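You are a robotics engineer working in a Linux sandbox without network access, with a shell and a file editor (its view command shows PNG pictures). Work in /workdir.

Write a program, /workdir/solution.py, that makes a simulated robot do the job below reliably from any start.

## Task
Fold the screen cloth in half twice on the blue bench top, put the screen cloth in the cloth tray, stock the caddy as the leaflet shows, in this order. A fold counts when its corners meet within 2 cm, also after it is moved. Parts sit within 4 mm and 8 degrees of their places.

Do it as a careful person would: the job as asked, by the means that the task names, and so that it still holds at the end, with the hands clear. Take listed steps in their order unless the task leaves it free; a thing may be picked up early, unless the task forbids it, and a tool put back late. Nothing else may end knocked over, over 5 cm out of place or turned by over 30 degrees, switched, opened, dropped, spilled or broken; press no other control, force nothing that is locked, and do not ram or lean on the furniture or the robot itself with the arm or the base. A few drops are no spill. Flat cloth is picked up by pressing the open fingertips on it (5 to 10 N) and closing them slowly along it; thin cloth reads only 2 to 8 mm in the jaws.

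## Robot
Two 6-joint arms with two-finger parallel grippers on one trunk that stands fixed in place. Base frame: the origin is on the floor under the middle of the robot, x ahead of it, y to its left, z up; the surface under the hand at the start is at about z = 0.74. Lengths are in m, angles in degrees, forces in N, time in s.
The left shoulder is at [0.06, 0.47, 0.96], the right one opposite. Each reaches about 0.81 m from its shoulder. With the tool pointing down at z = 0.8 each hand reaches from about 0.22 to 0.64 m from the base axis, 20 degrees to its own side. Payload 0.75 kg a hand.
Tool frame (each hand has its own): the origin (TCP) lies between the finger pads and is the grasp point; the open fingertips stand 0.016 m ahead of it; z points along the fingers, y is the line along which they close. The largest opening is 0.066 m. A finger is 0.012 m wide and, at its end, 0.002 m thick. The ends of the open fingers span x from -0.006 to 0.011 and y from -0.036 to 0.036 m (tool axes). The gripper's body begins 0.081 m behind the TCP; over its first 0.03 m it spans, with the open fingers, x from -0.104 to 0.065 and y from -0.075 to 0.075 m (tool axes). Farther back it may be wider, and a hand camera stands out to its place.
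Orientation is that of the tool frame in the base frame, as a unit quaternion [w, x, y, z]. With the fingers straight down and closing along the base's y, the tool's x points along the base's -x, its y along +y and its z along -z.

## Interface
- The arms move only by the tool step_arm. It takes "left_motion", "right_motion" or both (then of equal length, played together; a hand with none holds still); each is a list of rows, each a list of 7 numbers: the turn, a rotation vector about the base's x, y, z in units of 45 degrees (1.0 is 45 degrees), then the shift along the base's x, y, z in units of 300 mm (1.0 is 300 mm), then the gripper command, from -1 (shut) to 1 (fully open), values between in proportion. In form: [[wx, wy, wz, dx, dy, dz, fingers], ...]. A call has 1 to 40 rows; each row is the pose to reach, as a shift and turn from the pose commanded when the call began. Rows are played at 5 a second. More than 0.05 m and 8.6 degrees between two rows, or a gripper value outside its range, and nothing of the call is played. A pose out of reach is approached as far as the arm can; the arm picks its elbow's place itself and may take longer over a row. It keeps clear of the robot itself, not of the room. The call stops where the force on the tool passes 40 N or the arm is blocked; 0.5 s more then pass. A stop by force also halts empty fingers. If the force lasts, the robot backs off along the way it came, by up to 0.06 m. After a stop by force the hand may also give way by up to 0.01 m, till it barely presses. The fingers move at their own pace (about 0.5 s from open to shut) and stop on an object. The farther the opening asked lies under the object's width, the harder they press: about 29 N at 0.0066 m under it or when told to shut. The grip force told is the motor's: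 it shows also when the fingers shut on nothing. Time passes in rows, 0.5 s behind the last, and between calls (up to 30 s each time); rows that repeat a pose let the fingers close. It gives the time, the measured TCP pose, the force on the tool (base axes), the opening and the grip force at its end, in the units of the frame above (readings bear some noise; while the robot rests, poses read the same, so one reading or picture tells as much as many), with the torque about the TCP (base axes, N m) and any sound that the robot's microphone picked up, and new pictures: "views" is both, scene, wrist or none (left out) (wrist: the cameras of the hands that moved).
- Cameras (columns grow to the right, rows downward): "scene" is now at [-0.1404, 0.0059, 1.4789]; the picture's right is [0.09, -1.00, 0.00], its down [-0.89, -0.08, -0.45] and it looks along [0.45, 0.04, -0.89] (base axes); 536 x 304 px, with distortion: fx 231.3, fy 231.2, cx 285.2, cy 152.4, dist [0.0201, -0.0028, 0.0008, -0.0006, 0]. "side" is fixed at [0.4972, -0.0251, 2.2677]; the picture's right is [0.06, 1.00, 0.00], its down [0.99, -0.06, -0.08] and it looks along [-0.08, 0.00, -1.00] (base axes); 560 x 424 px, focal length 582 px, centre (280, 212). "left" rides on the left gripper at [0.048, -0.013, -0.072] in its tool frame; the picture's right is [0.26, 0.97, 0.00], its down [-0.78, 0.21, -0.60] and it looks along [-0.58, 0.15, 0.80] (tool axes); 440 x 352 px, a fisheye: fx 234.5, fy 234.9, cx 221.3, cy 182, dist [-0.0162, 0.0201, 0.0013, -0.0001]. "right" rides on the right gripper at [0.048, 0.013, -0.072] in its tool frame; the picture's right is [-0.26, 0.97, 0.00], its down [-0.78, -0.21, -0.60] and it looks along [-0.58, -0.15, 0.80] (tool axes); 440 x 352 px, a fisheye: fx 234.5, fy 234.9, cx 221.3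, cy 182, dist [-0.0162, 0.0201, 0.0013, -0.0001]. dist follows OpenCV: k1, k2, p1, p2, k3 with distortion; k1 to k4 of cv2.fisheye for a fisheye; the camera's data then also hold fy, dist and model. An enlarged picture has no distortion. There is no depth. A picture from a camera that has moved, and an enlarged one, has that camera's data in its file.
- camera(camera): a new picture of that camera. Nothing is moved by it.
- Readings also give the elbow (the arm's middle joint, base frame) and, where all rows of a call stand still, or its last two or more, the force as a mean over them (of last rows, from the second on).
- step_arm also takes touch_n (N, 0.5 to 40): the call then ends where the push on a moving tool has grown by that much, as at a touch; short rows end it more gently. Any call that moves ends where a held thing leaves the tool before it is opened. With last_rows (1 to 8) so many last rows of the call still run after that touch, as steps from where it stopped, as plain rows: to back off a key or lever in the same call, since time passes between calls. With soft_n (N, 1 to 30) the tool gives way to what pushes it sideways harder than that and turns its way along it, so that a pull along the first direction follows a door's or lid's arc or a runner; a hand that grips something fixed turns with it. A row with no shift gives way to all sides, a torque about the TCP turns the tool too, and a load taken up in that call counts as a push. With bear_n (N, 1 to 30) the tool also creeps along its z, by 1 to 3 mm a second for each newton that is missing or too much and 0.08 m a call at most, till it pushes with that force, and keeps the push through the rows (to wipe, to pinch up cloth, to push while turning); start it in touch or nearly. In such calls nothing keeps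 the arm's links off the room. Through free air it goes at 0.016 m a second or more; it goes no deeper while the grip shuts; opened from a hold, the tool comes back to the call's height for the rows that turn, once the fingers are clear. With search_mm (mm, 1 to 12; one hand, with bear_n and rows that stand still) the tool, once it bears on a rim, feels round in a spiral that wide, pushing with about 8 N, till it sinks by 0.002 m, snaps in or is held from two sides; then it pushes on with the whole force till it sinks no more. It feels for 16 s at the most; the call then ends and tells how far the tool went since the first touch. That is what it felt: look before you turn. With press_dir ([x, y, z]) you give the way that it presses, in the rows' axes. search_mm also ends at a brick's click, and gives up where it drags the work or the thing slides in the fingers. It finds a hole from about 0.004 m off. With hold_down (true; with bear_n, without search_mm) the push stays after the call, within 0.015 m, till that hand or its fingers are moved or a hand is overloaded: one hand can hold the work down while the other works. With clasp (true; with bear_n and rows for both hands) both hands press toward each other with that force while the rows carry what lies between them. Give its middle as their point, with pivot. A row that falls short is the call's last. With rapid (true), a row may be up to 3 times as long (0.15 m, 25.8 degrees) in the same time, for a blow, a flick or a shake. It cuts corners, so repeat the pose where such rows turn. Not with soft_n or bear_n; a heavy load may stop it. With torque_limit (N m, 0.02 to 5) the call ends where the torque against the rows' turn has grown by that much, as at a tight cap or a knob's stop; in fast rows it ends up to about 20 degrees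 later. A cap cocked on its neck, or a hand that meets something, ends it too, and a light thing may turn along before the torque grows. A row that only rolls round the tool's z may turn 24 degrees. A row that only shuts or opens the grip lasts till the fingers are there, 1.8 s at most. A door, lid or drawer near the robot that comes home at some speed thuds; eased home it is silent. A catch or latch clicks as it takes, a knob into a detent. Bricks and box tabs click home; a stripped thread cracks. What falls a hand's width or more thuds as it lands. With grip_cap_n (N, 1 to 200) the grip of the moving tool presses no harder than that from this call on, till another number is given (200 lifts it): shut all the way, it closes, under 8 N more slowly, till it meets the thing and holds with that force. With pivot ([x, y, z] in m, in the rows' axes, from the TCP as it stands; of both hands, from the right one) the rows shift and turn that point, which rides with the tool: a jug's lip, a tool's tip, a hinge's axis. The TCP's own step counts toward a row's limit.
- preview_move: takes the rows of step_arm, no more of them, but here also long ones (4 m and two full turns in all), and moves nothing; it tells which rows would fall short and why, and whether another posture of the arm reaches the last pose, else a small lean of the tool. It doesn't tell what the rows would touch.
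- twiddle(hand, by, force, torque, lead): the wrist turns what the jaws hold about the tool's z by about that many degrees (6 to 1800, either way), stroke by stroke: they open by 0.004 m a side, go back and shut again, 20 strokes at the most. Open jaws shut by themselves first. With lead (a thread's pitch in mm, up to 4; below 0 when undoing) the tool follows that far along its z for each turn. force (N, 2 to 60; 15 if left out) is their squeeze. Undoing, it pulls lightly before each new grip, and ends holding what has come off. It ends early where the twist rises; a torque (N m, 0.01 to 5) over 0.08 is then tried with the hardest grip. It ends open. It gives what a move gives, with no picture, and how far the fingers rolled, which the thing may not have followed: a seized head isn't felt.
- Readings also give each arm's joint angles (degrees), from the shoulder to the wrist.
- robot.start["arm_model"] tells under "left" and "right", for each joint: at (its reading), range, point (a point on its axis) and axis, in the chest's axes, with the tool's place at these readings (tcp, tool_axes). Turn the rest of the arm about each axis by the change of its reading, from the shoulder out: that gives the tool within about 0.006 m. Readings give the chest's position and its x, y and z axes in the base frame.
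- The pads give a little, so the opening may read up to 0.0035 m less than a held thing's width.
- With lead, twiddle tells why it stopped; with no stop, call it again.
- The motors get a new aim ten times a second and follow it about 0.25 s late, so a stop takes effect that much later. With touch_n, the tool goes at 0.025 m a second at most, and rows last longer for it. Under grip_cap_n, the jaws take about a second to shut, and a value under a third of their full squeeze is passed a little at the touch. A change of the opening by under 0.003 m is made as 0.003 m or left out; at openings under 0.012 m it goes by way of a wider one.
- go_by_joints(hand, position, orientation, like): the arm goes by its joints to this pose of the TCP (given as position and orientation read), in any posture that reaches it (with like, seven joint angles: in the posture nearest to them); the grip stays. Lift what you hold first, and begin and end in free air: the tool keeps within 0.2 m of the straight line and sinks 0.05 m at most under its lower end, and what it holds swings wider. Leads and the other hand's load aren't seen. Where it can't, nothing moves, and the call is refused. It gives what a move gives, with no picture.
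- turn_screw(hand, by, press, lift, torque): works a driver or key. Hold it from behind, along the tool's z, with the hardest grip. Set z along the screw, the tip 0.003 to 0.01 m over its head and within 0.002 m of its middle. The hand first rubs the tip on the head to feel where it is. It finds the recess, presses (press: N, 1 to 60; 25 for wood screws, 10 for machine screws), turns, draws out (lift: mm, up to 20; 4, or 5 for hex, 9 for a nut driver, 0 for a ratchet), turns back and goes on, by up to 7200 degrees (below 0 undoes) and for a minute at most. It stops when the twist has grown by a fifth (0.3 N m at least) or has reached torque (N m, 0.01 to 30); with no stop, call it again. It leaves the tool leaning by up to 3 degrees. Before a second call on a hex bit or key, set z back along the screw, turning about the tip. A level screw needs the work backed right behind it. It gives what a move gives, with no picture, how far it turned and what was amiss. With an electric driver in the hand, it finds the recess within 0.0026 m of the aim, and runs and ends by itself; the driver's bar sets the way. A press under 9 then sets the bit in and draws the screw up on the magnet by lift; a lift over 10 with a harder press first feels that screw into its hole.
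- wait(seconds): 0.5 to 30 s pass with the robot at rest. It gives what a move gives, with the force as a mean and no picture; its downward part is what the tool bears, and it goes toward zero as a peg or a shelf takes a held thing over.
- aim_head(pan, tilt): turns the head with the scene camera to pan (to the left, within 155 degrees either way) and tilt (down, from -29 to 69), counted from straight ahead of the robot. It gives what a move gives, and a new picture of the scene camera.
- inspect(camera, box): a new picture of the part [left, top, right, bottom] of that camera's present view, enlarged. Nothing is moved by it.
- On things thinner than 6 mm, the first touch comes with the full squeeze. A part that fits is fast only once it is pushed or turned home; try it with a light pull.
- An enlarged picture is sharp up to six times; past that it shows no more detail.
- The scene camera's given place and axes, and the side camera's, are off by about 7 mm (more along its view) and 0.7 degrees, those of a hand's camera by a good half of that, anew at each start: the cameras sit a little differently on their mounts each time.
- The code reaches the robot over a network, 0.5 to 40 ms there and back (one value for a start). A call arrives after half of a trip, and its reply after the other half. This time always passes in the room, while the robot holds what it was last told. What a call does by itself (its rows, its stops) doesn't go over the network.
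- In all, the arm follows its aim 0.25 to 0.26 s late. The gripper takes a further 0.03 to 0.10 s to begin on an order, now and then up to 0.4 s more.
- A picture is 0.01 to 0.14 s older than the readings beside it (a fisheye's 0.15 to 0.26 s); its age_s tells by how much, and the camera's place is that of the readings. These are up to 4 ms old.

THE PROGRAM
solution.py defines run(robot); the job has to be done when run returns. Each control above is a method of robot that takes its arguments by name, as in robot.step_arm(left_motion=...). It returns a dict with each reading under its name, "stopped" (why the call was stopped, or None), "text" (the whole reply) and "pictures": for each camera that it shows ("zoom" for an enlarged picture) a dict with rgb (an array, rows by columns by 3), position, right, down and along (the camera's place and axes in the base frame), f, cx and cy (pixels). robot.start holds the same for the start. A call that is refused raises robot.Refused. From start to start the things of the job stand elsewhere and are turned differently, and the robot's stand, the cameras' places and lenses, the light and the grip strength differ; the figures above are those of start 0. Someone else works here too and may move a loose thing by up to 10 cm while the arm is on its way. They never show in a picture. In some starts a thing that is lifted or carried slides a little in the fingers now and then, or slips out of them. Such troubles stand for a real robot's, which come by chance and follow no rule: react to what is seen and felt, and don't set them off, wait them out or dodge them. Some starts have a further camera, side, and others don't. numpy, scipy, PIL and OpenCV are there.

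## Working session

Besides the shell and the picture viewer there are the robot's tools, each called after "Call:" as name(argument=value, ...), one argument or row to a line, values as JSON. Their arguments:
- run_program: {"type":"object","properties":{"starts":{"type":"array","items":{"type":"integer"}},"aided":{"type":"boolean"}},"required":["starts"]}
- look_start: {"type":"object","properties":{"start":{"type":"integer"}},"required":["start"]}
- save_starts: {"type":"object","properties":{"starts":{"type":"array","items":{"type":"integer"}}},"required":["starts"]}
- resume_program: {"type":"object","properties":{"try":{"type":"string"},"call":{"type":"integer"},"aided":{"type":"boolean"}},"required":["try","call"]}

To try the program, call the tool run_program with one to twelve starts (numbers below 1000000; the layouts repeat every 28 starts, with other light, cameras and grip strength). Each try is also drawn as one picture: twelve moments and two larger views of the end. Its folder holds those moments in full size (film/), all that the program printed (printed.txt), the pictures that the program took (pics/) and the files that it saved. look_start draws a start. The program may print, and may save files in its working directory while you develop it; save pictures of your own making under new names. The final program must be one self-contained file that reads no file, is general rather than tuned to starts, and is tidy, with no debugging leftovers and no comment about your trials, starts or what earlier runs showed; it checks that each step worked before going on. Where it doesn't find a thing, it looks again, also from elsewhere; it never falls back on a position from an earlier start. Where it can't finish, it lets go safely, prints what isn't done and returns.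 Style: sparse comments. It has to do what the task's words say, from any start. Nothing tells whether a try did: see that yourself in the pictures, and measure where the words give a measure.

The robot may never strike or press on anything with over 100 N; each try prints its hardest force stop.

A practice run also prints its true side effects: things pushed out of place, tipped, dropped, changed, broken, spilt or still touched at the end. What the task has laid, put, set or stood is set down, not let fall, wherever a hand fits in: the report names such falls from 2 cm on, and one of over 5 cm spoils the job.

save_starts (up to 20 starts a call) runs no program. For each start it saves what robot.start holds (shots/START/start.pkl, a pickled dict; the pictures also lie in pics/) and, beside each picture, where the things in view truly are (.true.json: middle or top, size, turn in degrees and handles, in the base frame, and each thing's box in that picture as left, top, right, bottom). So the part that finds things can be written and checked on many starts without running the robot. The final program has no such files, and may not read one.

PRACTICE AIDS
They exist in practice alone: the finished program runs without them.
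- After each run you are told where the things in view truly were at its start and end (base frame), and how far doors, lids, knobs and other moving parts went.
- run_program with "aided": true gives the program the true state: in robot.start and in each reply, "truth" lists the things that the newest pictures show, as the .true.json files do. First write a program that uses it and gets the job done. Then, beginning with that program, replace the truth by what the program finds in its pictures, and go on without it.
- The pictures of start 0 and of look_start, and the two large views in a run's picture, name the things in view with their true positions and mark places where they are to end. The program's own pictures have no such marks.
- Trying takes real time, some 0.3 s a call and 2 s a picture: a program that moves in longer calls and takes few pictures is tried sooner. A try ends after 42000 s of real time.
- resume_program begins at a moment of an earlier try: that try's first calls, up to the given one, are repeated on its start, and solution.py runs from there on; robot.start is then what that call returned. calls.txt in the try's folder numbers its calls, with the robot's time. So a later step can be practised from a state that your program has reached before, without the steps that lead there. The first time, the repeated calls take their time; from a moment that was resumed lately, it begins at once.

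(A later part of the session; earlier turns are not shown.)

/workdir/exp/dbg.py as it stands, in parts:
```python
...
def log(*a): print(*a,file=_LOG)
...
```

Call:
run_program(
  starts=[22,50,78,106,134,162,190,218,246,274,302,330],
  aided=true,
)

```text
start 22: the program ran to its end; ended at 129 s after 87 calls; force stops 0; side effects: cs cloth is still touched; picture: runs/023_start22/film.png
truly, at the start (base frame, m): screen cloth middle [0.412, 0.011, 0.741], its own corners [[0.261, 0.159, 0.741], [0.263, -0.139, 0.741], [0.562, -0.132, 0.742], [0.558, 0.157, 0.741]], 99% lying open; blue bench top top [0.585, -0.025, 0.74], turned -90.0 degrees; cloth tray inside top [0.435, 0.31, 0.744], turned -90.0 degrees; cleaning caddy middle [0.577, -0.285, 0.754], turned -97.0 degrees; solvent bottle middle [0.511, -0.472, 0.793], turned 170.0 degrees; screen spray middle [0.366, -0.189, 0.794], turned -3.0 degrees; finger cot tube middle [0.316, -0.332, 0.775], turned 171.0 degrees; air blower middle [0.382, -0.337, 0.794], turned 148.0 degrees; swab tube middle [0.463, -0.348, 0.783], turned 85.0 degrees; lens brush middle [0.312, -0.475, 0.78], turned 7.0 degrees; inspection torch middle [0.297, -0.263, 0.782], turned -175.0 degrees; sticker tub middle [0.367, -0.267, 0.769], turned 161.0 degrees; cloth tray middle [0.435, 0.31, 0.752], turned -90.0 degrees
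truly, at the end (base frame, m): screen cloth middle [0.347, -0.001, 0.743], its own corners [[0.491, 0.09, 0.741], [0.313, -0.147, 0.741], [0.295, -0.155, 0.741], [0.49, 0.053, 0.741]], 50% lying open; blue bench top top [0.585, -0.025, 0.74], turned -90.0 degrees; cloth tray inside top [0.435, 0.31, 0.744], turned -90.0 degrees; cleaning caddy middle [0.577, -0.285, 0.754], turned -97.0 degrees; solvent bottle middle [0.511, -0.472, 0.793], turned 170.0 degrees; screen spray middle [0.366, -0.189, 0.794], turned -3.0 degrees; finger cot tube middle [0.316, -0.332, 0.775], turned 171.0 degrees; air blower middle [0.382, -0.337, 0.794], turned 148.0 degrees; swab tube middle [0.463, -0.348, 0.783], turned 85.0 degrees; lens brush middle [0.312, -0.475, 0.78], turned 7.0 degrees; inspection torch middle [0.297, -0.263, 0.782], turned -175.0 degrees; sticker tub middle [0.367, -0.267, 0.769], turned 161.0 degrees
fold1 03:[-4.  9. -1.] 12:[-2.  3. -2.] 01
c3-c0 (-5 -9) c2-c1 (-1 -3) len 299 295
drag 0.012 3 0.025 mv 3 base 3 c3-c0 (-4 -6) c2-c1 (-2 -3) len 299 297

start 50: the program ran to its end; ended at 128 s after 84 calls; force stops 0; side effects: none; picture: runs/023_start50/film.png
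truly, at the start (base frame, m): screen cloth middle [0.412, 0.011, 0.741], its own corners [[0.261, 0.159, 0.741], [0.263, -0.139, 0.741], [0.562, -0.132, 0.742], [0.558, 0.157, 0.741]], 99% lying open; blue bench top top [0.585, -0.025, 0.74], turned -90.0 degrees; cloth tray inside top [0.435, 0.31, 0.744], turned -90.0 degrees; cleaning caddy middle [0.577, -0.285, 0.754], turned -97.0 degrees; solvent bottle middle [0.511, -0.472, 0.793], turned 170.0 degrees; screen spray middle [0.366, -0.189, 0.794], turned -3.0 degrees; finger cot tube middle [0.316, -0.332, 0.775], turned 171.0 degrees; air blower middle [0.382, -0.337, 0.794], turned 148.0 degrees; swab tube middle [0.463, -0.348, 0.783], turned 85.0 degrees; lens brush middle [0.312, -0.475, 0.78], turned 7.0 degrees; inspection torch middle [0.297, -0.263, 0.782], turned -175.0 degrees; sticker tub middle [0.367, -0.267, 0.769], turned 161.0 degrees; cloth tray middle [0.435, 0.31, 0.752], turned -90.0 degrees; leaflet middle [0.811, -0.232, 0.873], turned -87.0 degrees
truly, at the end (base frame, m): screen cloth middle [0.357, 0.013, 0.743], its own corners [[0.503, 0.099, 0.741], [0.324, -0.14, 0.741], [0.309, -0.146, 0.741], [0.5, 0.077, 0.741]], 51% lying open; blue bench top top [0.585, -0.025, 0.74], turned -90.0 degrees; cloth tray inside top [0.435, 0.31, 0.744], turned -90.0 degrees; cleaning caddy middle [0.577, -0.285, 0.754], turned -97.0 degrees; solvent bottle middle [0.511, -0.472, 0.793], turned 170.0 degrees; screen spray middle [0.366, -0.189, 0.794], turned -3.0 degrees; finger cot tube middle [0.316, -0.332, 0.775], turned 171.0 degrees; air blower middle [0.382, -0.337, 0.794], turned 148.0 degrees; swab tube middle [0.463, -0.348, 0.783], turned 85.0 degrees; lens brush middle [0.312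, -0.475, 0.78], turned 7.0 degrees; inspection torch middle [0.297, -0.263, 0.782], turned -175.0 degrees; sticker tub middle [0.367, -0.267, 0.769], turned 161.0 degrees; cloth tray middle [0.435, 0.31, 0.752], turned -90.0 degrees
fold1 03:[-1.  5.  0.] 12:[ 0.  2. -2.] 01
c3-c0 (-3 -4) c2-c1 (-2 -1) len 299 297
anchor 0.012 3 0.025 mv 6 base 2 c3-c0 (5 -2) c2-c1 (6 -7) len 299 299

start 78: the program ran to its end; ended at 124 s after 82 calls; force stops 0; side effects: none; picture: runs/023_start78/film.png
truly, at the start (base frame, m): screen cloth middle [0.412, 0.011, 0.741], its own corners [[0.261, 0.159, 0.741], [0.263, -0.139, 0.741], [0.562, -0.132, 0.742], [0.558, 0.157, 0.741]], 99% lying open; blue bench top top [0.585, -0.025, 0.74], turned -90.0 degrees; cloth tray inside top [0.435, 0.31, 0.744], turned -90.0 degrees; cleaning caddy middle [0.577, -0.285, 0.754], turned -97.0 degrees; solvent bottle middle [0.511, -0.472, 0.793], turned 170.0 degrees; screen spray middle [0.366, -0.189, 0.794], turned -3.0 degrees; finger cot tube middle [0.316, -0.332, 0.775], turned 171.0 degrees; air blower middle [0.382, -0.337, 0.794], turned 148.0 degrees; swab tube middle [0.463, -0.348, 0.783], turned 85.0 degrees; lens brush middle [0.312, -0.475, 0.78], turned 7.0 degrees; inspection torch middle [0.297, -0.263, 0.782], turned -175.0 degrees; sticker tub middle [0.367, -0.267, 0.769], turned 161.0 degrees; cloth tray middle [0.435, 0.31, 0.752], turned -90.0 degrees
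truly, at the end (base frame, m): screen cloth middle [0.366, 0.013, 0.747], its own corners [[0.493, 0.076, 0.741], [0.351, -0.092, 0.741], [0.373, -0.096, 0.741], [0.479, 0.029, 0.741]], 35% lying open; blue bench top top [0.585, -0.025, 0.74], turned -90.0 degrees; cloth tray inside top [0.435, 0.31, 0.744], turned -90.0 degrees; cleaning caddy middle [0.577, -0.285, 0.754], turned -97.0 degrees; solvent bottle middle [0.511, -0.472, 0.793], turned 170.0 degrees; screen spray middle [0.366, -0.189, 0.794], turned -3.0 degrees; finger cot tube middle [0.316, -0.332, 0.775], turned 171.0 degrees; air blower middle [0.382, -0.337, 0.794], turned 148.0 degrees; swab tube middle [0.463, -0.348, 0.783], turned 85.0 degrees; lens brush middle [0.312, -0.475, 0.78], turned 7.0 degrees; inspection torch middle [0.297, -0.263, 0.782], turned -175.0 degrees; sticker tub middle [0.367, -0.267, 0.769], turned 161.0 degrees; cloth tray middle [0.435, 0.31, 0.752], turned -90.0 degrees
fold1 03:[-2.  9.  0.] 12:[ 0.  2. -2.] 01
c3-c0 (-6 -7) c2-c1 (-2 -1) len 299 295
drag 0.012 7 0.025 mv 2 base 1 c3-c0 (-4 -1) c2-c1 (-0 -1) len 301 296

start 106: the program ran to its end; ended at 136 s after 87 calls; force stops 0; side effects: none; picture: runs/023_start106/film.png
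truly, at the start (base frame, m): screen cloth middle [0.412, 0.011, 0.741], its own corners [[0.261, 0.159, 0.741], [0.263, -0.139, 0.741], [0.562, -0.132, 0.742], [0.558, 0.157, 0.741]], 99% lying open; blue bench top top [0.585, -0.025, 0.74], turned -90.0 degrees; cloth tray inside top [0.435, 0.31, 0.744], turned -90.0 degrees; cleaning caddy middle [0.577, -0.285, 0.754], turned -97.0 degrees; solvent bottle middle [0.511, -0.472, 0.793], turned 170.0 degrees; screen spray middle [0.366, -0.189, 0.794], turned -3.0 degrees; finger cot tube middle [0.316, -0.332, 0.775], turned 171.0 degrees; air blower middle [0.382, -0.336, 0.794], turned 148.0 degrees; swab tube middle [0.463, -0.348, 0.783], turned 85.0 degrees; lens brush middle [0.313, -0.475, 0.78], turned 7.0 degrees; inspection torch middle [0.297, -0.263, 0.782], turned -175.0 degrees; sticker tub middle [0.367, -0.267, 0.769], turned 161.0 degrees; cloth tray middle [0.435, 0.31, 0.752], turned -90.0 degrees
truly, at the end (base frame, m): screen cloth middle [0.348, 0.001, 0.743], its own corners [[0.494, 0.088, 0.741], [0.314, -0.148, 0.741], [0.294, -0.156, 0.741], [0.493, 0.058, 0.741]], 50% lying open; blue bench top top [0.585, -0.025, 0.74], turned -90.0 degrees; cloth tray inside top [0.435, 0.31, 0.744], turned -90.0 degrees; cleaning caddy middle [0.577, -0.285, 0.754], turned -97.0 degrees; solvent bottle middle [0.511, -0.472, 0.793], turned 170.0 degrees; screen spray middle [0.366, -0.189, 0.794], turned -3.0 degrees; finger cot tube middle [0.316, -0.332, 0.775], turned 171.0 degrees; air blower middle [0.382, -0.336, 0.794], turned 148.0 degrees; swab tube middle [0.463, -0.348, 0.783], turned 85.0 degrees; lens brush middle [0.313, -0.475, 0.78], turned 7.0 degrees; inspection torch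 middle [0.297, -0.263, 0.782], turned -175.0 degrees; sticker tub middle [0.367, -0.267, 0.769], turned 161.0 degrees; cloth tray middle [0.435, 0.31, 0.752], turned -90.0 degrees
fold1 03:[-3.  3. -1.] 12:[-6.  2.  0.] 01
c3-c0 (-0 -4) c2-c1 (2 -6) len 299 297
anchor 0.012 7 0.025 mv 6 base 1 c3-c0 (8 -2) c2-c1 (10 -14) len 300 298

start 134: the program ran to its end; ended at 141 s after 105 calls; force stops 0; side effects: cs cloth is still touched; picture: runs/023_start134/film.png
truly, at the start (base frame, m): screen cloth middle [0.412, 0.011, 0.741], its own corners [[0.261, 0.159, 0.741], [0.263, -0.139, 0.741], [0.562, -0.132, 0.742], [0.558, 0.157, 0.741]], 99% lying open; blue bench top top [0.585, -0.025, 0.74], turned -90.0 degrees; cloth tray inside top [0.435, 0.31, 0.744], turned -90.0 degrees; cleaning caddy middle [0.577, -0.285, 0.754], turned -97.0 degrees; solvent bottle middle [0.511, -0.472, 0.793], turned 170.0 degrees; screen spray middle [0.366, -0.189, 0.794], turned -3.0 degrees; finger cot tube middle [0.316, -0.332, 0.775], turned 171.0 degrees; air blower middle [0.382, -0.336, 0.794], turned 148.0 degrees; swab tube middle [0.463, -0.348, 0.783], turned 85.0 degrees; lens brush middle [0.313, -0.475, 0.78], turned 7.0 degrees; inspection torch middle [0.297, -0.263, 0.782], turned -175.0 degrees; sticker tub middle [0.367, -0.267, 0.769], turned 161.0 degrees; cloth tray middle [0.435, 0.31, 0.752], turned -90.0 degrees
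truly, at the end (base frame, m): screen cloth middle [0.289, 0.029, 0.749], its own corners [[0.401, 0.083, 0.741], [0.258, 0.024, 0.741], [0.359, -0.004, 0.741], [0.394, 0.045, 0.741]], 32% lying open; blue bench top top [0.585, -0.025, 0.74], turned -90.0 degrees; cleaning caddy middle [0.577, -0.285, 0.754], turned -97.0 degrees; solvent bottle middle [0.511, -0.472, 0.793], turned 170.0 degrees; screen spray middle [0.366, -0.189, 0.794], turned -3.0 degrees; finger cot tube middle [0.316, -0.332, 0.775], turned 171.0 degrees; air blower middle [0.382, -0.336, 0.794], turned 148.0 degrees; swab tube middle [0.463, -0.348, 0.783], turned 85.0 degrees; lens brush middle [0.313, -0.475, 0.78], turned 7.0 degrees; inspection torch middle [0.297, -0.263, 0.782], turned -175.0 degrees; sticker tub middle [0.367, -0.267, 0.769], turned 161.0 degrees; cloth tray middle [0.435, 0.31, 0.752], turned -90.0 degrees
fold1 03:[-6.  8.  0.] 12:[-7.  5.  0.] 01
c3-c0 (-2 -10) c2-c1 (0 -9) len 299 296
drag 0.012 3 0.04 mv 7 base 8 c3-c0 (-0 -9) c2-c1 (1 -8) len 299 298

start 162: the program ran to its end; ended at 131 s after 87 calls; force stops 0; side effects: none; picture: runs/023_start162/film.png
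truly, at the start (base frame, m): screen cloth middle [0.412, 0.011, 0.741], its own corners [[0.261, 0.159, 0.741], [0.263, -0.139, 0.741], [0.562, -0.132, 0.742], [0.558, 0.157, 0.741]], 99% lying open; blue bench top top [0.585, -0.025, 0.74], turned -90.0 degrees; cloth tray inside top [0.435, 0.31, 0.744], turned -90.0 degrees; cleaning caddy middle [0.577, -0.285, 0.754], turned -97.0 degrees; solvent bottle middle [0.511, -0.472, 0.793], turned 170.0 degrees; screen spray middle [0.366, -0.189, 0.794], turned -3.0 degrees; finger cot tube middle [0.316, -0.332, 0.775], turned 171.0 degrees; air blower middle [0.382, -0.337, 0.794], turned 148.0 degrees; swab tube middle [0.463, -0.348, 0.783], turned 85.0 degrees; lens brush middle [0.312, -0.475, 0.78], turned 7.0 degrees; inspection torch middle [0.297, -0.263, 0.782], turned -175.0 degrees; sticker tub middle [0.367, -0.267, 0.769], turned 161.0 degrees; cloth tray middle [0.435, 0.31, 0.752], turned -90.0 degrees
truly, at the end (base frame, m): screen cloth middle [0.33, -0.004, 0.748], its own corners [[0.45, 0.077, 0.741], [0.355, -0.05, 0.752], [0.362, -0.079, 0.766], [0.448, 0.05, 0.741]], 37% lying open; blue bench top top [0.585, -0.025, 0.74], turned -90.0 degrees; cloth tray inside top [0.435, 0.311, 0.744], turned -90.0 degrees; cleaning caddy middle [0.577, -0.285, 0.754], turned -97.0 degrees; solvent bottle middle [0.511, -0.472, 0.793], turned 170.0 degrees; screen spray middle [0.366, -0.189, 0.794], turned -3.0 degrees; finger cot tube middle [0.316, -0.332, 0.775], turned 171.0 degrees; air blower middle [0.382, -0.337, 0.794], turned 148.0 degrees; swab tube middle [0.463, -0.348, 0.783], turned 85.0 degrees; lens brush middle [0.312, -0.475, 0.78], turned 7.0 degrees; inspection torch middle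 [0.297, -0.263, 0.782], turned -175.0 degrees; sticker tub middle [0.367, -0.267, 0.769], turned 161.0 degrees; cloth tray middle [0.435, 0.311, 0.752], turned -90.0 degrees
fold1 03:[-2.  4. -1.] 12:[-2.  3. -2.] 01
c3-c0 (-2 -4) c2-c1 (-1 -3) len 298 298
anchor 0.012 3 0.04 mv 6 base 1 c3-c0 (7 -1) c2-c1 (9 -10) len 298 297

start 190: the program ran to its end; ended at 128 s after 88 calls; force stops 0; side effects: cs cloth is still touched; picture: runs/023_start190/film.png
truly, at the start (base frame, m): screen cloth middle [0.412, 0.011, 0.741], its own corners [[0.261, 0.159, 0.741], [0.263, -0.139, 0.741], [0.562, -0.132, 0.742], [0.558, 0.157, 0.741]], 99% lying open; blue bench top top [0.585, -0.025, 0.74], turned -90.0 degrees; cloth tray inside top [0.435, 0.31, 0.744], turned -90.0 degrees; cleaning caddy middle [0.577, -0.285, 0.754], turned -97.0 degrees; solvent bottle middle [0.511, -0.472, 0.793], turned 170.0 degrees; screen spray middle [0.366, -0.189, 0.794], turned -3.0 degrees; finger cot tube middle [0.316, -0.332, 0.775], turned 171.0 degrees; air blower middle [0.382, -0.337, 0.794], turned 148.0 degrees; swab tube middle [0.463, -0.348, 0.783], turned 85.0 degrees; lens brush middle [0.312, -0.475, 0.78], turned 7.0 degrees; inspection torch middle [0.297, -0.263, 0.782], turned -175.0 degrees; sticker tub middle [0.367, -0.267, 0.769], turned 161.0 degrees; cloth tray middle [0.435, 0.31, 0.752], turned -90.0 degrees
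truly, at the end (base frame, m): screen cloth middle [0.343, -0.018, 0.744], its own corners [[0.486, 0.074, 0.741], [0.312, -0.162, 0.741], [0.299, -0.17, 0.741], [0.482, 0.047, 0.741]], 48% lying open; blue bench top top [0.585, -0.025, 0.74], turned -90.0 degrees; cloth tray inside top [0.435, 0.31, 0.744], turned -90.0 degrees; cleaning caddy middle [0.577, -0.285, 0.754], turned -97.0 degrees; solvent bottle middle [0.511, -0.472, 0.793], turned 170.0 degrees; screen spray middle [0.366, -0.189, 0.794], turned -3.0 degrees; finger cot tube middle [0.316, -0.332, 0.775], turned 171.0 degrees; air blower middle [0.382, -0.337, 0.794], turned 148.0 degrees; swab tube middle [0.463, -0.348, 0.783], turned 85.0 degrees; lens brush middle [0.312, -0.475, 0.78], turned 7.0 degrees; inspection torch middle [0.297, -0.263, 0.782], turned -175.0 degrees; sticker tub middle [0.367, -0.267, 0.769], turned 161.0 degrees
fold1 03:[-1.  4. -1.] 12:[-3.  3. -1.] 01
c3-c0 (-2 -3) c2-c1 (-0 -4) len 299 297
drag 0.012 7 0.04 mv 5 base 3 c3-c0 (-2 -1) c2-c1 (1 -3) len 299 297

start 218: the program ran to its end; ended at 123 s after 84 calls; force stops 0; side effects: none; picture: runs/023_start218/film.png
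truly, at the start (base frame, m): screen cloth middle [0.412, 0.011, 0.741], its own corners [[0.261, 0.159, 0.741], [0.263, -0.139, 0.741], [0.562, -0.132, 0.742], [0.558, 0.157, 0.741]], 99% lying open; blue bench top top [0.585, -0.025, 0.74], turned -90.0 degrees; cloth tray inside top [0.435, 0.31, 0.744], turned -90.0 degrees; cleaning caddy middle [0.577, -0.285, 0.754], turned -97.0 degrees; solvent bottle middle [0.511, -0.472, 0.793], turned 170.0 degrees; screen spray middle [0.366, -0.189, 0.794], turned -3.0 degrees; finger cot tube middle [0.316, -0.332, 0.775], turned 171.0 degrees; air blower middle [0.382, -0.336, 0.794], turned 148.0 degrees; swab tube middle [0.463, -0.348, 0.783], turned 85.0 degrees; lens brush middle [0.313, -0.475, 0.78], turned 7.0 degrees; inspection torch middle [0.297, -0.263, 0.782], turned -175.0 degrees; sticker tub middle [0.367, -0.267, 0.769], turned 161.0 degrees; cloth tray middle [0.435, 0.31, 0.752], turned -90.0 degrees
truly, at the end (base frame, m): screen cloth middle [0.347, 0.013, 0.742], its own corners [[0.498, 0.078, 0.741], [0.287, -0.132, 0.741], [0.3, -0.145, 0.743], [0.496, 0.076, 0.743]], 50% lying open; blue bench top top [0.585, -0.025, 0.74], turned -90.0 degrees; cloth tray inside top [0.435, 0.31, 0.744], turned -90.0 degrees; cleaning caddy middle [0.577, -0.285, 0.754], turned -97.0 degrees; solvent bottle middle [0.511, -0.472, 0.793], turned 170.0 degrees; screen spray middle [0.366, -0.189, 0.794], turned -3.0 degrees; finger cot tube middle [0.316, -0.332, 0.775], turned 171.0 degrees; air blower middle [0.382, -0.336, 0.794], turned 148.0 degrees; swab tube middle [0.463, -0.348, 0.783], turned 85.0 degrees; lens brush middle [0.313, -0.475, 0.78], turned 7.0 degrees; inspection torch middle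 [0.297, -0.263, 0.782], turned -175.0 degrees; sticker tub middle [0.367, -0.267, 0.769], turned 161.0 degrees; cloth tray middle [0.435, 0.31, 0.752], turned -90.0 degrees
fold1 03:[-4. -1. -1.] 12:[-19.   8.  -1.]
c3-c0 (3 -2) c2-c1 (6 -20) len 299 297
anchor 0.012 7 0.04 mv 6 base 1 c3-c0 (10 1) c2-c1 (12 -22) len 300 297

start 246: the program ran to its end; ended at 129 s after 87 calls; force stops 0; side effects: none; picture: runs/023_start246/film.png
truly, at the start (base frame, m): screen cloth middle [0.412, 0.011, 0.741], its own corners [[0.261, 0.159, 0.741], [0.263, -0.139, 0.741], [0.562, -0.132, 0.742], [0.558, 0.157, 0.741]], 99% lying open; blue bench top top [0.585, -0.025, 0.74], turned -90.0 degrees; cloth tray inside top [0.435, 0.31, 0.744], turned -90.0 degrees; cleaning caddy middle [0.577, -0.285, 0.754], turned -97.0 degrees; solvent bottle middle [0.511, -0.472, 0.793], turned 170.0 degrees; screen spray middle [0.366, -0.189, 0.794], turned -3.0 degrees; finger cot tube middle [0.316, -0.332, 0.775], turned 171.0 degrees; air blower middle [0.382, -0.336, 0.794], turned 148.0 degrees; swab tube middle [0.463, -0.348, 0.783], turned 85.0 degrees; lens brush middle [0.313, -0.475, 0.78], turned 7.0 degrees; inspection torch middle [0.297, -0.263, 0.782], turned -175.0 degrees; sticker tub middle [0.367, -0.267, 0.769], turned 161.0 degrees; cloth tray middle [0.435, 0.31, 0.752], turned -90.0 degrees
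truly, at the end (base frame, m): screen cloth middle [0.374, 0.032, 0.743], its own corners [[0.522, 0.108, 0.741], [0.325, -0.113, 0.741], [0.331, -0.122, 0.741], [0.519, 0.093, 0.741]], 50% lying open; blue bench top top [0.585, -0.025, 0.74], turned -90.0 degrees; cloth tray inside top [0.435, 0.31, 0.744], turned -90.0 degrees; cleaning caddy middle [0.577, -0.285, 0.754], turned -97.0 degrees; solvent bottle middle [0.511, -0.472, 0.793], turned 170.0 degrees; screen spray middle [0.366, -0.189, 0.794], turned -3.0 degrees; finger cot tube middle [0.316, -0.332, 0.775], turned 171.0 degrees; air blower middle [0.382, -0.336, 0.794], turned 148.0 degrees; swab tube middle [0.463, -0.348, 0.783], turned 85.0 degrees; lens brush middle [0.313, -0.475, 0.78], turned 7.0 degrees; inspection torch middle [0.297, -0.263, 0.782], turned -175.0 degrees; sticker tub middle [0.367, -0.267, 0.769], turned 161.0 degrees; cloth tray middle [0.435, 0.31, 0.752], turned -90.0 degrees
fold1 03:[-2.  7.  0.] 12:[ 0.  2. -2.] 01
c3-c0 (-4 -6) c2-c1 (-2 -1) len 299 297
drag 0.012 3 0.06 mv 8 base 4 c3-c0 (-3 -5) c2-c1 (-2 -1) len 299 297

start 274: the program ran to its end; ended at 130 s after 86 calls; force stops 0; side effects: none; picture: runs/023_start274/film.png
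truly, at the start (base frame, m): screen cloth middle [0.412, 0.011, 0.741], its own corners [[0.261, 0.159, 0.741], [0.263, -0.139, 0.741], [0.562, -0.132, 0.742], [0.558, 0.157, 0.741]], 99% lying open; blue bench top top [0.585, -0.025, 0.74], turned -90.0 degrees; cloth tray inside top [0.435, 0.31, 0.744], turned -90.0 degrees; cleaning caddy middle [0.577, -0.285, 0.754], turned -97.0 degrees; solvent bottle middle [0.511, -0.472, 0.793], turned 170.0 degrees; screen spray middle [0.366, -0.189, 0.794], turned -3.0 degrees; finger cot tube middle [0.316, -0.332, 0.775], turned 171.0 degrees; air blower middle [0.382, -0.337, 0.794], turned 148.0 degrees; swab tube middle [0.463, -0.348, 0.783], turned 85.0 degrees; lens brush middle [0.312, -0.475, 0.78], turned 7.0 degrees; inspection torch middle [0.297, -0.263, 0.782], turned -175.0 degrees; sticker tub middle [0.367, -0.267, 0.769], turned 161.0 degrees; cloth tray middle [0.435, 0.31, 0.752], turned -90.0 degrees
truly, at the end (base frame, m): screen cloth middle [0.349, -0.009, 0.745], its own corners [[0.495, 0.091, 0.742], [0.317, -0.146, 0.741], [0.281, -0.16, 0.741], [0.493, 0.019, 0.741]], 49% lying open; blue bench top top [0.585, -0.025, 0.74], turned -90.0 degrees; cloth tray inside top [0.435, 0.31, 0.744], turned -90.0 degrees; cleaning caddy middle [0.577, -0.285, 0.754], turned -97.0 degrees; solvent bottle middle [0.511, -0.472, 0.793], turned 170.0 degrees; screen spray middle [0.366, -0.189, 0.794], turned -3.0 degrees; finger cot tube middle [0.316, -0.332, 0.775], turned 171.0 degrees; air blower middle [0.382, -0.337, 0.794], turned 148.0 degrees; swab tube middle [0.463, -0.348, 0.783], turned 85.0 degrees; lens brush middle [0.312, -0.475, 0.78], turned 7.0 degrees; inspection torch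 middle [0.297, -0.263, 0.782], turned -175.0 degrees; sticker tub middle [0.367, -0.267, 0.769], turned 161.0 degrees; cloth tray middle [0.435, 0.31, 0.752], turned -90.0 degrees
fold1 03:[-5.  8.  0.] 12:[-6.  5. -3.] 01
c3-c0 (-3 -9) c2-c1 (-0 -8) len 299 296
anchor 0.012 3 0.06 mv 5 base 1 c3-c0 (-1 -8) c2-c1 (2 -9) len 299 296

start 302: the program ran to its end; ended at 127 s after 84 calls; force stops 0; side effects: none; picture: runs/023_start302/film.png
truly, at the start (base frame, m): screen cloth middle [0.412, 0.011, 0.741], its own corners [[0.261, 0.159, 0.741], [0.263, -0.139, 0.741], [0.562, -0.132, 0.742], [0.558, 0.157, 0.741]], 99% lying open; blue bench top top [0.585, -0.025, 0.74], turned -90.0 degrees; cloth tray inside top [0.435, 0.31, 0.744], turned -90.0 degrees; cleaning caddy middle [0.577, -0.285, 0.754], turned -97.0 degrees; solvent bottle middle [0.511, -0.472, 0.793], turned 170.0 degrees; screen spray middle [0.366, -0.189, 0.794], turned -3.0 degrees; finger cot tube middle [0.316, -0.332, 0.775], turned 171.0 degrees; air blower middle [0.382, -0.337, 0.794], turned 148.0 degrees; swab tube middle [0.463, -0.348, 0.783], turned 85.0 degrees; lens brush middle [0.312, -0.475, 0.78], turned 7.0 degrees; inspection torch middle [0.297, -0.263, 0.782], turned -175.0 degrees; sticker tub middle [0.367, -0.267, 0.769], turned 161.0 degrees; cloth tray middle [0.435, 0.31, 0.752], turned -90.0 degrees
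truly, at the end (base frame, m): screen cloth middle [0.352, 0.01, 0.743], its own corners [[0.5, 0.092, 0.741], [0.313, -0.14, 0.741], [0.289, -0.143, 0.741], [0.497, 0.064, 0.743]], 51% lying open; blue bench top top [0.585, -0.025, 0.74], turned -90.0 degrees; cloth tray inside top [0.435, 0.31, 0.744], turned -90.0 degrees; cleaning caddy middle [0.577, -0.285, 0.754], turned -97.0 degrees; solvent bottle middle [0.511, -0.472, 0.793], turned 170.0 degrees; screen spray middle [0.366, -0.189, 0.794], turned -3.0 degrees; finger cot tube middle [0.316, -0.332, 0.775], turned 171.0 degrees; air blower middle [0.382, -0.337, 0.794], turned 148.0 degrees; swab tube middle [0.463, -0.348, 0.783], turned 85.0 degrees; lens brush middle [0.312, -0.475, 0.78], turned 7.0 degrees; inspection torch middle [0.297, -0.263, 0.782], turned -175.0 degrees; sticker tub middle [0.367, -0.267, 0.769], turned 161.0 degrees; cloth tray middle [0.435, 0.31, 0.752], turned -90.0 degrees
fold1 03:[-2.  6. -2.] 12:[ 1.  1. -2.] 01
c3-c0 (-3 -5) c2-c1 (-1 0) len 299 297
drag 0.012 7 0.06 mv 6 base 3 c3-c0 (-4 -7) c2-c1 (-1 1) len 299 296

start 330: the program ran to its end; ended at 128 s after 90 calls; force stops 0; side effects: cs cloth is still touched; picture: runs/023_start330/film.png
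truly, at the start (base frame, m): screen cloth middle [0.412, 0.011, 0.741], its own corners [[0.261, 0.159, 0.741], [0.263, -0.139, 0.741], [0.562, -0.132, 0.742], [0.558, 0.157, 0.741]], 99% lying open; blue bench top top [0.585, -0.025, 0.74], turned -90.0 degrees; cloth tray inside top [0.435, 0.31, 0.744], turned -90.0 degrees; cleaning caddy middle [0.577, -0.285, 0.754], turned -97.0 degrees; solvent bottle middle [0.511, -0.472, 0.793], turned 170.0 degrees; screen spray middle [0.366, -0.189, 0.794], turned -3.0 degrees; finger cot tube middle [0.316, -0.332, 0.775], turned 171.0 degrees; air blower middle [0.382, -0.336, 0.794], turned 148.0 degrees; swab tube middle [0.463, -0.348, 0.783], turned 85.0 degrees; lens brush middle [0.313, -0.475, 0.78], turned 7.0 degrees; inspection torch middle [0.297, -0.263, 0.782], turned -175.0 degrees; sticker tub middle [0.367, -0.267, 0.769], turned 161.0 degrees; cloth tray middle [0.435, 0.31, 0.752], turned -90.0 degrees
truly, at the end (base frame, m): screen cloth middle [0.339, -0.007, 0.744], its own corners [[0.487, 0.084, 0.742], [0.303, -0.14, 0.741], [0.276, -0.144, 0.741], [0.48, 0.036, 0.741]], 50% lying open; blue bench top top [0.585, -0.025, 0.74], turned -90.0 degrees; cloth tray inside top [0.435, 0.31, 0.744], turned -90.0 degrees; cleaning caddy middle [0.577, -0.285, 0.754], turned -97.0 degrees; solvent bottle middle [0.511, -0.472, 0.793], turned 170.0 degrees; screen spray middle [0.366, -0.189, 0.794], turned -3.0 degrees; finger cot tube middle [0.316, -0.332, 0.775], turned 171.0 degrees; air blower middle [0.382, -0.336, 0.794], turned 148.0 degrees; swab tube middle [0.463, -0.348, 0.783], turned 85.0 degrees; lens brush middle [0.313, -0.475, 0.78], turned 7.0 degrees; inspection torch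 middle [0.297, -0.263, 0.782], turned -175.0 degrees; sticker tub middle [0.367, -0.267, 0.769], turned 161.0 degrees
fold1 03:[-4.  9.  0.] 12:[ 1.  1. -2.] 01
c3-c0 (-5 -9) c2-c1 (-1 0) len 299 296
anchor 0.012 7 0.06 mv 6 base 2 c3-c0 (1 -6) c2-c1 (4 -2) len 300 297
```

```bash
cd /workdir; cat > tools/rr.py <<'E'
import sys,glob,re,numpy as np
run=sys.argv[1]
for d in sorted(glob.glob(f'runs/{run}_start*'),key=lambda s:int(s.split('start')[1])):
    for l in open(d+'/log.txt'):
        if l.startswith('R '):
            r=eval(l[2:],{'np':np}); print('%4s'%d.split('start')[1],' '.join(('%s'%(np.round(np.array(v)*1000,1) if k=='g' else v)) if k in('g','before') else '%s=%s'%(k,v) for k,v in r.items()).replace('c3-c0','').replace('c2-c1',''))
E
python3 tools/rr.py 023 | cut -c1-175; grep -h -A0 "^err" runs/023_start{22,50,78}/log.txt | head -24; sed -n 4,24p runs/023_start22/log.txt; grep -c STOP runs/023_*/log.txt | tr '\n' ' '
```

```text
  22 n=0 roll=3.5 ramp=2 tilt=20 force=4 off=0.01 pre=0.004 inset=0.055 hard=1 sh=23 [7.6 3.1 3.1] c1=[75, 99] c2=[85, 111] c0=0 c3=0  (-4 -6)  (-2 -3) len 299 297
  22 n=1 roll=2 ramp=2 tilt=8 force=9 off=0.005 pre=0.01 inset=0.055 hard=1 sh=26 [3.4 3.1 2.8] c1=[68, 73] c2=[65, 58] c0=-2 c3=-10  (-7 -8)  (-4 -7) len 297 294
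  22 n=2 roll=2 ramp=2 tilt=8 force=9 off=0.005 pre=0.01 inset=0.075 hard=0 sh=26 [3.4 3.4 3.4] c1=[42, 70] c2=[56, 72] c0=-4 c3=-3  (-22 -18)  (-15 2) len 295 288
  22 n=3 roll=2 ramp=2 tilt=20 force=4 off=0.005 pre=0.004 inset=0.055 hard=1 sh=30 [3.4 3.4 3.4] c1=[54, 79] c2=[69, 77] c0=-2 c3=-6  (-25 -20)  (-17 4) len 294 286
  50 n=0 roll=3.5 ramp=5 tilt=20 force=9 off=0.01 pre=0.01 inset=0.055 hard=1 sh=25 [6.8 6.2 5. ] c1=[78, 75] c2=[78, 87] c0=0 c3=0  (5 -2)  (5 -7) len 299 299
  50 n=1 roll=3.5 ramp=2 tilt=8 force=9 off=0.01 pre=0.004 inset=0.075 hard=1 sh=22 [10.8 10.8 10.2] c1=[40, 15] c2=[42, 68] c0=-3 c3=-3  (-2 -3)  (-0 -9) len 298 295
  50 n=2 roll=2 ramp=2 tilt=20 force=4 off=0.01 pre=0.01 inset=0.075 hard=0 sh=30 [4.2 3.2 3.2] c1=[44, 73] c2=[46, 76] c0=-2 c3=-3  (-4 -3)  (-5 -2) len 296 297
  50 n=3 roll=2 ramp=2 tilt=20 force=4 off=0.01 pre=0.004 inset=0.055 hard=1 sh=26 [9. 9. 4.] c1=[42, 67] c2=[62, 75] c0=-3 c3=-6  (-15 -8)  (-14 6) len 297 295
  78 n=0 roll=3.5 ramp=2 tilt=8 force=9 off=0.005 pre=0.01 inset=0.055 hard=1 sh=26 [0. 0. 0.] c1=[52, 0] c2=[57, 0] c0=0 c3=1  (-4 -1)  (-0 -1) len 301 296
  78 n=1 roll=2 ramp=2 tilt=8 force=9 off=0.005 pre=0.004 inset=0.055 hard=0 sh=23 [6.4 5.6 3.6] c1=[75, 62] c2=[76, 69] c0=0 c3=0  (-4 -2)  (-5 -7) len 293 294
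  78 n=2 roll=3.5 ramp=5 tilt=20 force=9 off=0.005 pre=0.01 inset=0.075 hard=0 sh=31 [3.4 3.1 3.1] c1=[89, 47] c2=[87, 44] c0=0 c3=0  (-13 -5)  (-16 -5) len 239 243
  78 n=3 roll=3.5 ramp=5 tilt=8 force=9 off=0.01 pre=0.01 inset=0.055 hard=0 sh=31 [9.7 9.2 9. ] c1=[3, 0] c2=[29, 0] c0=9 c3=9  (-12 -6)  (-7 -27) len 207 202
 106 n=0 roll=3.5 ramp=5 tilt=8 force=4 off=0.005 pre=0.004 inset=0.075 hard=0 sh=22 [5.8 5.8 5.4] c1=[58, 57] c2=[79, 82] c0=9 c3=8  (8 -2)  (10 -14) len 300 298
 106 n=1 roll=2 ramp=5 tilt=8 force=4 off=0.005 pre=0.004 inset=0.055 hard=0 sh=26 [4.1 4.1 4. ] c1=[60, 68] c2=[57, 69] c0=-6 c3=-14  (2 -2)  (3 -14) len 299 298
 106 n=2 roll=3.5 ramp=2 tilt=20 force=4 off=0.01 pre=0.01 inset=0.055 hard=0 sh=27 [3.8 3.6 3.4] c1=[64, 76] c2=[69, 85] c0=0 c3=-7  (-7 -7)  (-8 -6) len 296 297
 106 n=3 roll=2 ramp=5 tilt=8 force=4 off=0.005 pre=0.004 inset=0.075 hard=0 sh=22 [6.8 6.3 3.4] c1=[34, 65] c2=[45, 61] c0=-8 c3=-8  (-23 -18)  (-16 5) len 298 291
 134 n=0 roll=3.5 ramp=5 tilt=8 force=9 off=0.005 pre=0.01 inset=0.055 hard=1 sh=18 [10.6  8.5  7.7] c1=[19, 0] c2=[63, 60] c0=5 c3=4  (-0 -9)  (1 -8) len 299 298
 134 n=1 roll=3.5 ramp=2 tilt=8 force=9 off=0.005 pre=0.01 inset=0.075 hard=1 sh=30 [8.8 8.6 8.3] c1=[46, 71] c2=[39, 66] c0=0 c3=0  (-12 -18)  (-1 16) len 293 282
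 134 n=2 roll=2 ramp=2 tilt=8 force=4 off=0.005 pre=0.01 inset=0.075 hard=0 sh=30 [6.7 6.5 6.1] c1=[56, 41] c2=[58, 43] c0=-3 c3=-4  (-24 -23)  (7 21) len 296 266
 134 n=3 roll=2 ramp=2 tilt=20 force=4 off=0.01 pre=0.01 inset=0.075 hard=0 sh=35 [2. 2. 2.] c1=[56, 8] c2=[133, 79] c0=-66 c3=-78  (-22 -28)  (-12 -1) len 248 238
 162 n=0 roll=3.5 ramp=2 tilt=20 force=4 off=0.005 pre=0.01 inset=0.075 hard=1 sh=32 [9.7 7.6 3.4] c1=[60, 43] c2=[49, 41] c0=0 c3=0  (7 -1)  (9 -10) len 298 297
 162 n=1 roll=3.5 ramp=2 tilt=20 force=9 off=0.01 pre=0.004 inset=0.055 hard=0 sh=24 [9.9 9.7 9. ] c1=[19, 4] c2=[50, 32] c0=-1 c3=-2  (-1 -2)  (-6 -49) len 285 291
 162 n=2 roll=2 ramp=5 tilt=20 force=9 off=0.01 pre=0.004 inset=0.055 hard=1 sh=25 [3.6 2.7 2.7] c1=[89, -7] c2=[82, 24] c0=0 c3=0  (-15 -13)  (10 -31) len 264 239
 162 n=3 roll=2 ramp=2 tilt=20 force=9 off=0.01 pre=0.004 inset=0.075 hard=0 sh=29 [2.9 2.7 2.7] c1=[9, 0] c2=[33, 5] c0=8 c3=8  (-19 -13)  (-27 -8) len 174 182
 190 n=0 roll=2 ramp=5 tilt=8 force=4 off=0.005 pre=0.01 inset=0.055 hard=1 sh=35 [9.9 2.9 2.9] c1=[77, 72] c2=[71, 77] c0=-1 c3=-2  (-2 -1)  (1 -3) len 299 297
 190 n=1 roll=2 ramp=5 tilt=8 force=9 off=0.005 pre=0.01 inset=0.075 hard=0 sh=31 [4.1 3.8 3.8] c1=[44, 74] c2=[27, 61] c0=-3 c3=-5  (-15 -10)  (7 -7) len 297 274
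 190 n=2 roll=2 ramp=5 tilt=8 force=9 off=0.005 pre=0.004 inset=0.075 hard=1 sh=23 [3.2 3.2 3.2] c1=[35, 64] c2=[33, 69] c0=-8 c3=-10  (-18 -12)  (-14 -4) len 298 293
 190 n=3 roll=2 ramp=5 tilt=20 force=9 off=0.01 pre=0.01 inset=0.055 hard=0 sh=25 [10.4  9.6  9.6] c1=[-7, 0] c2=[48, 61] c0=-7 c3=-8  (-22 -14)  (-21 -6) len 294 292
 218 n=0 roll=3.5 ramp=5 tilt=20 force=9 off=0.01 pre=0.01 inset=0.075 hard=1 sh=29 [5.5 4.6 4.3] c1=[58, 67] c2=[49, 74] c0=0 c3=-2  (10 0)  (12 -22) len 299 297
 218 n=1 roll=3.5 ramp=2 tilt=8 force=4 off=0.01 pre=0.004 inset=0.055 hard=0 sh=18 [5.3 5.3 3.8] c1=[47, 50] c2=[39, 63] c0=-2 c3=-4  (4 1)  (5 -26) len 297 297
 218 n=2 roll=3.5 ramp=5 tilt=8 force=4 off=0.005 pre=0.01 inset=0.075 hard=0 sh=32 [3.6 3.4 3.1] c1=[56, 76] c2=[46, 66] c0=0 c3=-2  (2 1)  (4 -24) len 297 296
 218 n=3 roll=3.5 ramp=2 tilt=8 force=9 off=0.005 pre=0.01 inset=0.055 hard=0 sh=29 [2.9 2.9 2.9] c1=[69, 76] c2=[72, 88] c0=0 c3=-1  (-1 0)  (1 -20) len 298 296
 246 n=0 roll=3.5 ramp=2 tilt=20 force=4 off=0.01 pre=0.01 inset=0.055 hard=1 sh=30 [3.9 3.6 3.6] c1=[67, 78] c2=[70, 78] c0=0 c3=-1  (-3 -5)  (-2 -1) len 299 297
 246 n=1 roll=3.5 ramp=5 tilt=8 force=4 off=0.005 pre=0.01 inset=0.055 hard=1 sh=31 [8.4 7.5 3.6] c1=[60, 70] c2=[64, 73] c0=0 c3=1  (-10 -7)  (-8 -10) len 297 296
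 246 n=2 roll=2 ramp=2 tilt=20 force=4 off=0.01 pre=0.01 inset=0.055 hard=0 sh=30 [10.5  9.9  6. ] c1=[63, 65] c2=[67, 73] c0=0 c3=-4  (-9 -7)  (-6 -5) len 295 293
 246 n=3 roll=3.5 ramp=5 tilt=8 force=4 off=0.01 pre=0.01 inset=0.055 hard=0 sh=24 [10.2  9.9  9.9] c1=[62, 61] c2=[67, 61] c0=0 c3=0  (-13 -8)  (-5 -8) len 297 288
 274 n=0 roll=3.5 ramp=5 tilt=8 force=4 off=0.005 pre=0.004 inset=0.055 hard=1 sh=27 [3.  1.9 1.9] c1=[34, 3] c2=[82, 92] c0=1 c3=2  (-1 -8)  (2 -9) len 299 296
 274 n=1 roll=3.5 ramp=5 tilt=20 force=9 off=0.01 pre=0.004 inset=0.055 hard=1 sh=22 [4.6 4.3 4. ] c1=[44, 75] c2=[67, 101] c0=0 c3=-11  (-3 -11)  (-23 -10) len 267 288
 274 n=2 roll=3.5 ramp=2 tilt=20 force=9 off=0.005 pre=0.01 inset=0.075 hard=0 sh=29 [5.  3.7 3.5] c1=[34, 55] c2=[62, 87] c0=-3 c3=-3  (-41 -40)  (-38 -0) len 279 276
 274 n=3 roll=3.5 ramp=2 tilt=8 force=9 off=0.005 pre=0.004 inset=0.055 hard=1 sh=25 [3.4 3.2 3.2] c1=[40, 66] c2=[62, 87] c0=-6 c3=-8  (-43 -42)  (-32 4) len 293 282
 302 n=0 roll=3.5 ramp=5 tilt=20 force=9 off=0.005 pre=0.01 inset=0.075 hard=1 sh=27 [9.6 3.2 3. ] c1=[55, 55] c2=[55, 57] c0=8 c3=10  (-3 -7)  (-1 1) len 299 296
 302 n=1 roll=3.5 ramp=2 tilt=8 force=4 off=0.005 pre=0.01 inset=0.055 hard=1 sh=29 [3.8 3.6 3.6] c1=[60, 72] c2=[73, 74] c0=5 c3=6  (-11 -7)  (-9 -2) len 298 297
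 302 n=2 roll=2 ramp=5 tilt=20 force=9 off=0.01 pre=0.004 inset=0.055 hard=1 sh=21 [10.   9.8  9.8] c1=[4, 0] c2=[63, 54] c0=-1 c3=-2  (-15 -9)  (-13 1) len 299 297
 302 n=3 roll=2 ramp=2 tilt=20 force=4 off=0.005 pre=0.004 inset=0.075 hard=0 sh=23 [9.2 3.6 3.6] c1=[30, 66] c2=[52, 78] c0=-6 c3=-5  (-24 -16)  (-20 5) len 297 293
 330 n=0 roll=3.5 ramp=5 tilt=8 force=9 off=0.01 pre=0.01 inset=0.075 hard=0 sh=27 [7.3 5.6 4.9] c1=[64, 80] c2=[68, 83] c0=3 c3=4  (1 -6)  (4 -2) len 300 297
 330 n=1 roll=2 ramp=5 tilt=8 force=4 off=0.01 pre=0.004 inset=0.055 hard=0 sh=21 [8.8 9.1 9.1] c1=[-8, 0] c2=[58, 61] c0=-11 c3=-14  (-22 -14)  (-20 14) len 299 297
 330 n=2 roll=2 ramp=2 tilt=8 force=4 off=0.005 pre=0.004 inset=0.075 hard=0 sh=23 [3.8 4.2 3.8] c1=[46, 46] c2=[55, 59] c0=-3 c3=-6  (-34 -22)  (-7 20) len 298 271
 330 n=3 roll=3.5 ramp=2 tilt=8 force=9 off=0.01 pre=0.01 inset=0.055 hard=1 sh=24 [5.3 5.3 3.5] c1=[30, 55] c2=[57, 64] c0=-1 c3=-4  (-37 -28)  (-25 2) len 287 274
err [ 0.8278  2.1436  1.0386 -0.2197  0.0841  0.2985]
err [ 0.052  -2.0409  4.4476  0.0592 -0.1414 -0.0941]
--
err [-1.7161 -2.8239 -0.3377  0.3257  0.3365 -0.0568]
--
err [-0.4488 -0.8913  4.1255 -0.3269  0.2982 -0.1181]
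--
err [ 0.5522 -3.0933  2.5355 -0.5037  0.7503 -0.1509]
--
err [-0.8896 -0.3648  2.6801 -1.0249  0.0892  0.1235]
--
err [-1.8985 -1.6538  3.0974 -0.0817  0.3974 -0.6724]
--
err [ 0.227   1.0893  1.9093 -0.1354  0.0019  0.2375]
err [-0.5393 -1.5217  3.0455 -0.0401 -0.1223 -0.1476]
--
err [-0.1524 -1.1226 -0.4562  0.1089 -0.2968  0.002 ]
--
err [ 0.5293  0.2453  4.3803 -0.1353  0.3192 -0.2707]
--
err [-0.8106  2.2961  4.0697 -0.1876 -0.2153  0.3068]
--
err [-0.1315  1.9052  3.7465 -0.2432  0.1716  0.0227]
--
right True
corner err [-0.5238  0.5397  1.1005 -1.1227  2.2647 -0.0482  0.4174  0.6161]
  step left -13.4 got 18.1 roll 0.2 [-3.7, 4.6, 9.4]
  step right -9.7 got 21.4 roll -0.1 [1.7, 2.0, 18.5]
  step left -2.8 got 18.0 roll 0.3 [-4.0, 5.9, 14.2]
bear # 14 left [  0.411   0.14    0.758 -89.299   0.084   0.298] gap 0.0501 F [-4.0, 5.9, 14.2] 0.4
bear # 14 right [ 0.414 -0.117  0.761 90.98  -0.141 -0.094] gap 0.0504 F [2.1, 1.7, 18.6] 1.2
err [ 0.8278  2.1436  1.0386 -0.2197  0.0841  0.2985]
err [ 0.052  -2.0409  4.4476  0.0592 -0.1414 -0.0941]
shut # 15 left [  0.41    0.138   0.758 -89.301   0.246   0.136] gap 0.0025 F [-5.7, 4.3, 12.7] 18.5
shut # 15 right [ 0.415 -0.115  0.762 90.98   0.422 -0.504] gap 0.0025 F [-6.9, -6.1, 10.5] 18.7
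lift # 16 left [  0.412   0.138   0.924 -89.218  -0.432   0.006] gap 0.0025 F [-0.2, 1.9, -7.5] 18.4
lift # 16 right [ 0.411 -0.117  0.918 91.06  -1.626  1.501] gap 0.0025 F [0.4, -1.0, -7.0] 18.6
  step left -11.0 got 19.5 roll 0.2 [5.9, -5.1, 10.7]
  step left -1.0 got 19.3 roll -0.1 [4.9, -5.9, 11.7]
bear # 27 left [  0.479   0.092   0.759 -37.702   5.336  -0.057] gap 0.0031 F [4.9, -5.9, 11.7] 0.0
err [-1.7161 -2.8239 -0.3377  0.3257  0.3365 -0.0568]
  step left -15.0 got 23.8 roll 3.6 [-3.8, 4.2, 10.3]
  step left -5.0 got 23.9 roll 3.6 [-4.0, 8.7, 15.2]
bear # 36 left [  0.303  -0.078   0.764 -39.584  20.259   3.606] gap 0.0633 F [-4.0, 8.7, 15.2] 0.1
err [-0.4488 -0.8913  4.1255 -0.3269  0.2982 -0.1181]
runs/023_start106/log.txt:0 runs/023_start134/log.txt:1 runs/023_start162/log.txt:1 runs/023_start190/log.txt:1 runs/023_start218/log.txt:0 runs/023_start22/log.txt:0 runs/023_start246/log.txt:0 runs/023_start274/log.txt:1 runs/023_start302/log.txt:0 runs/023_start330/log.txt:1 runs/023_start50/log.txt:0 runs/023_start78/log.txt:1 
```

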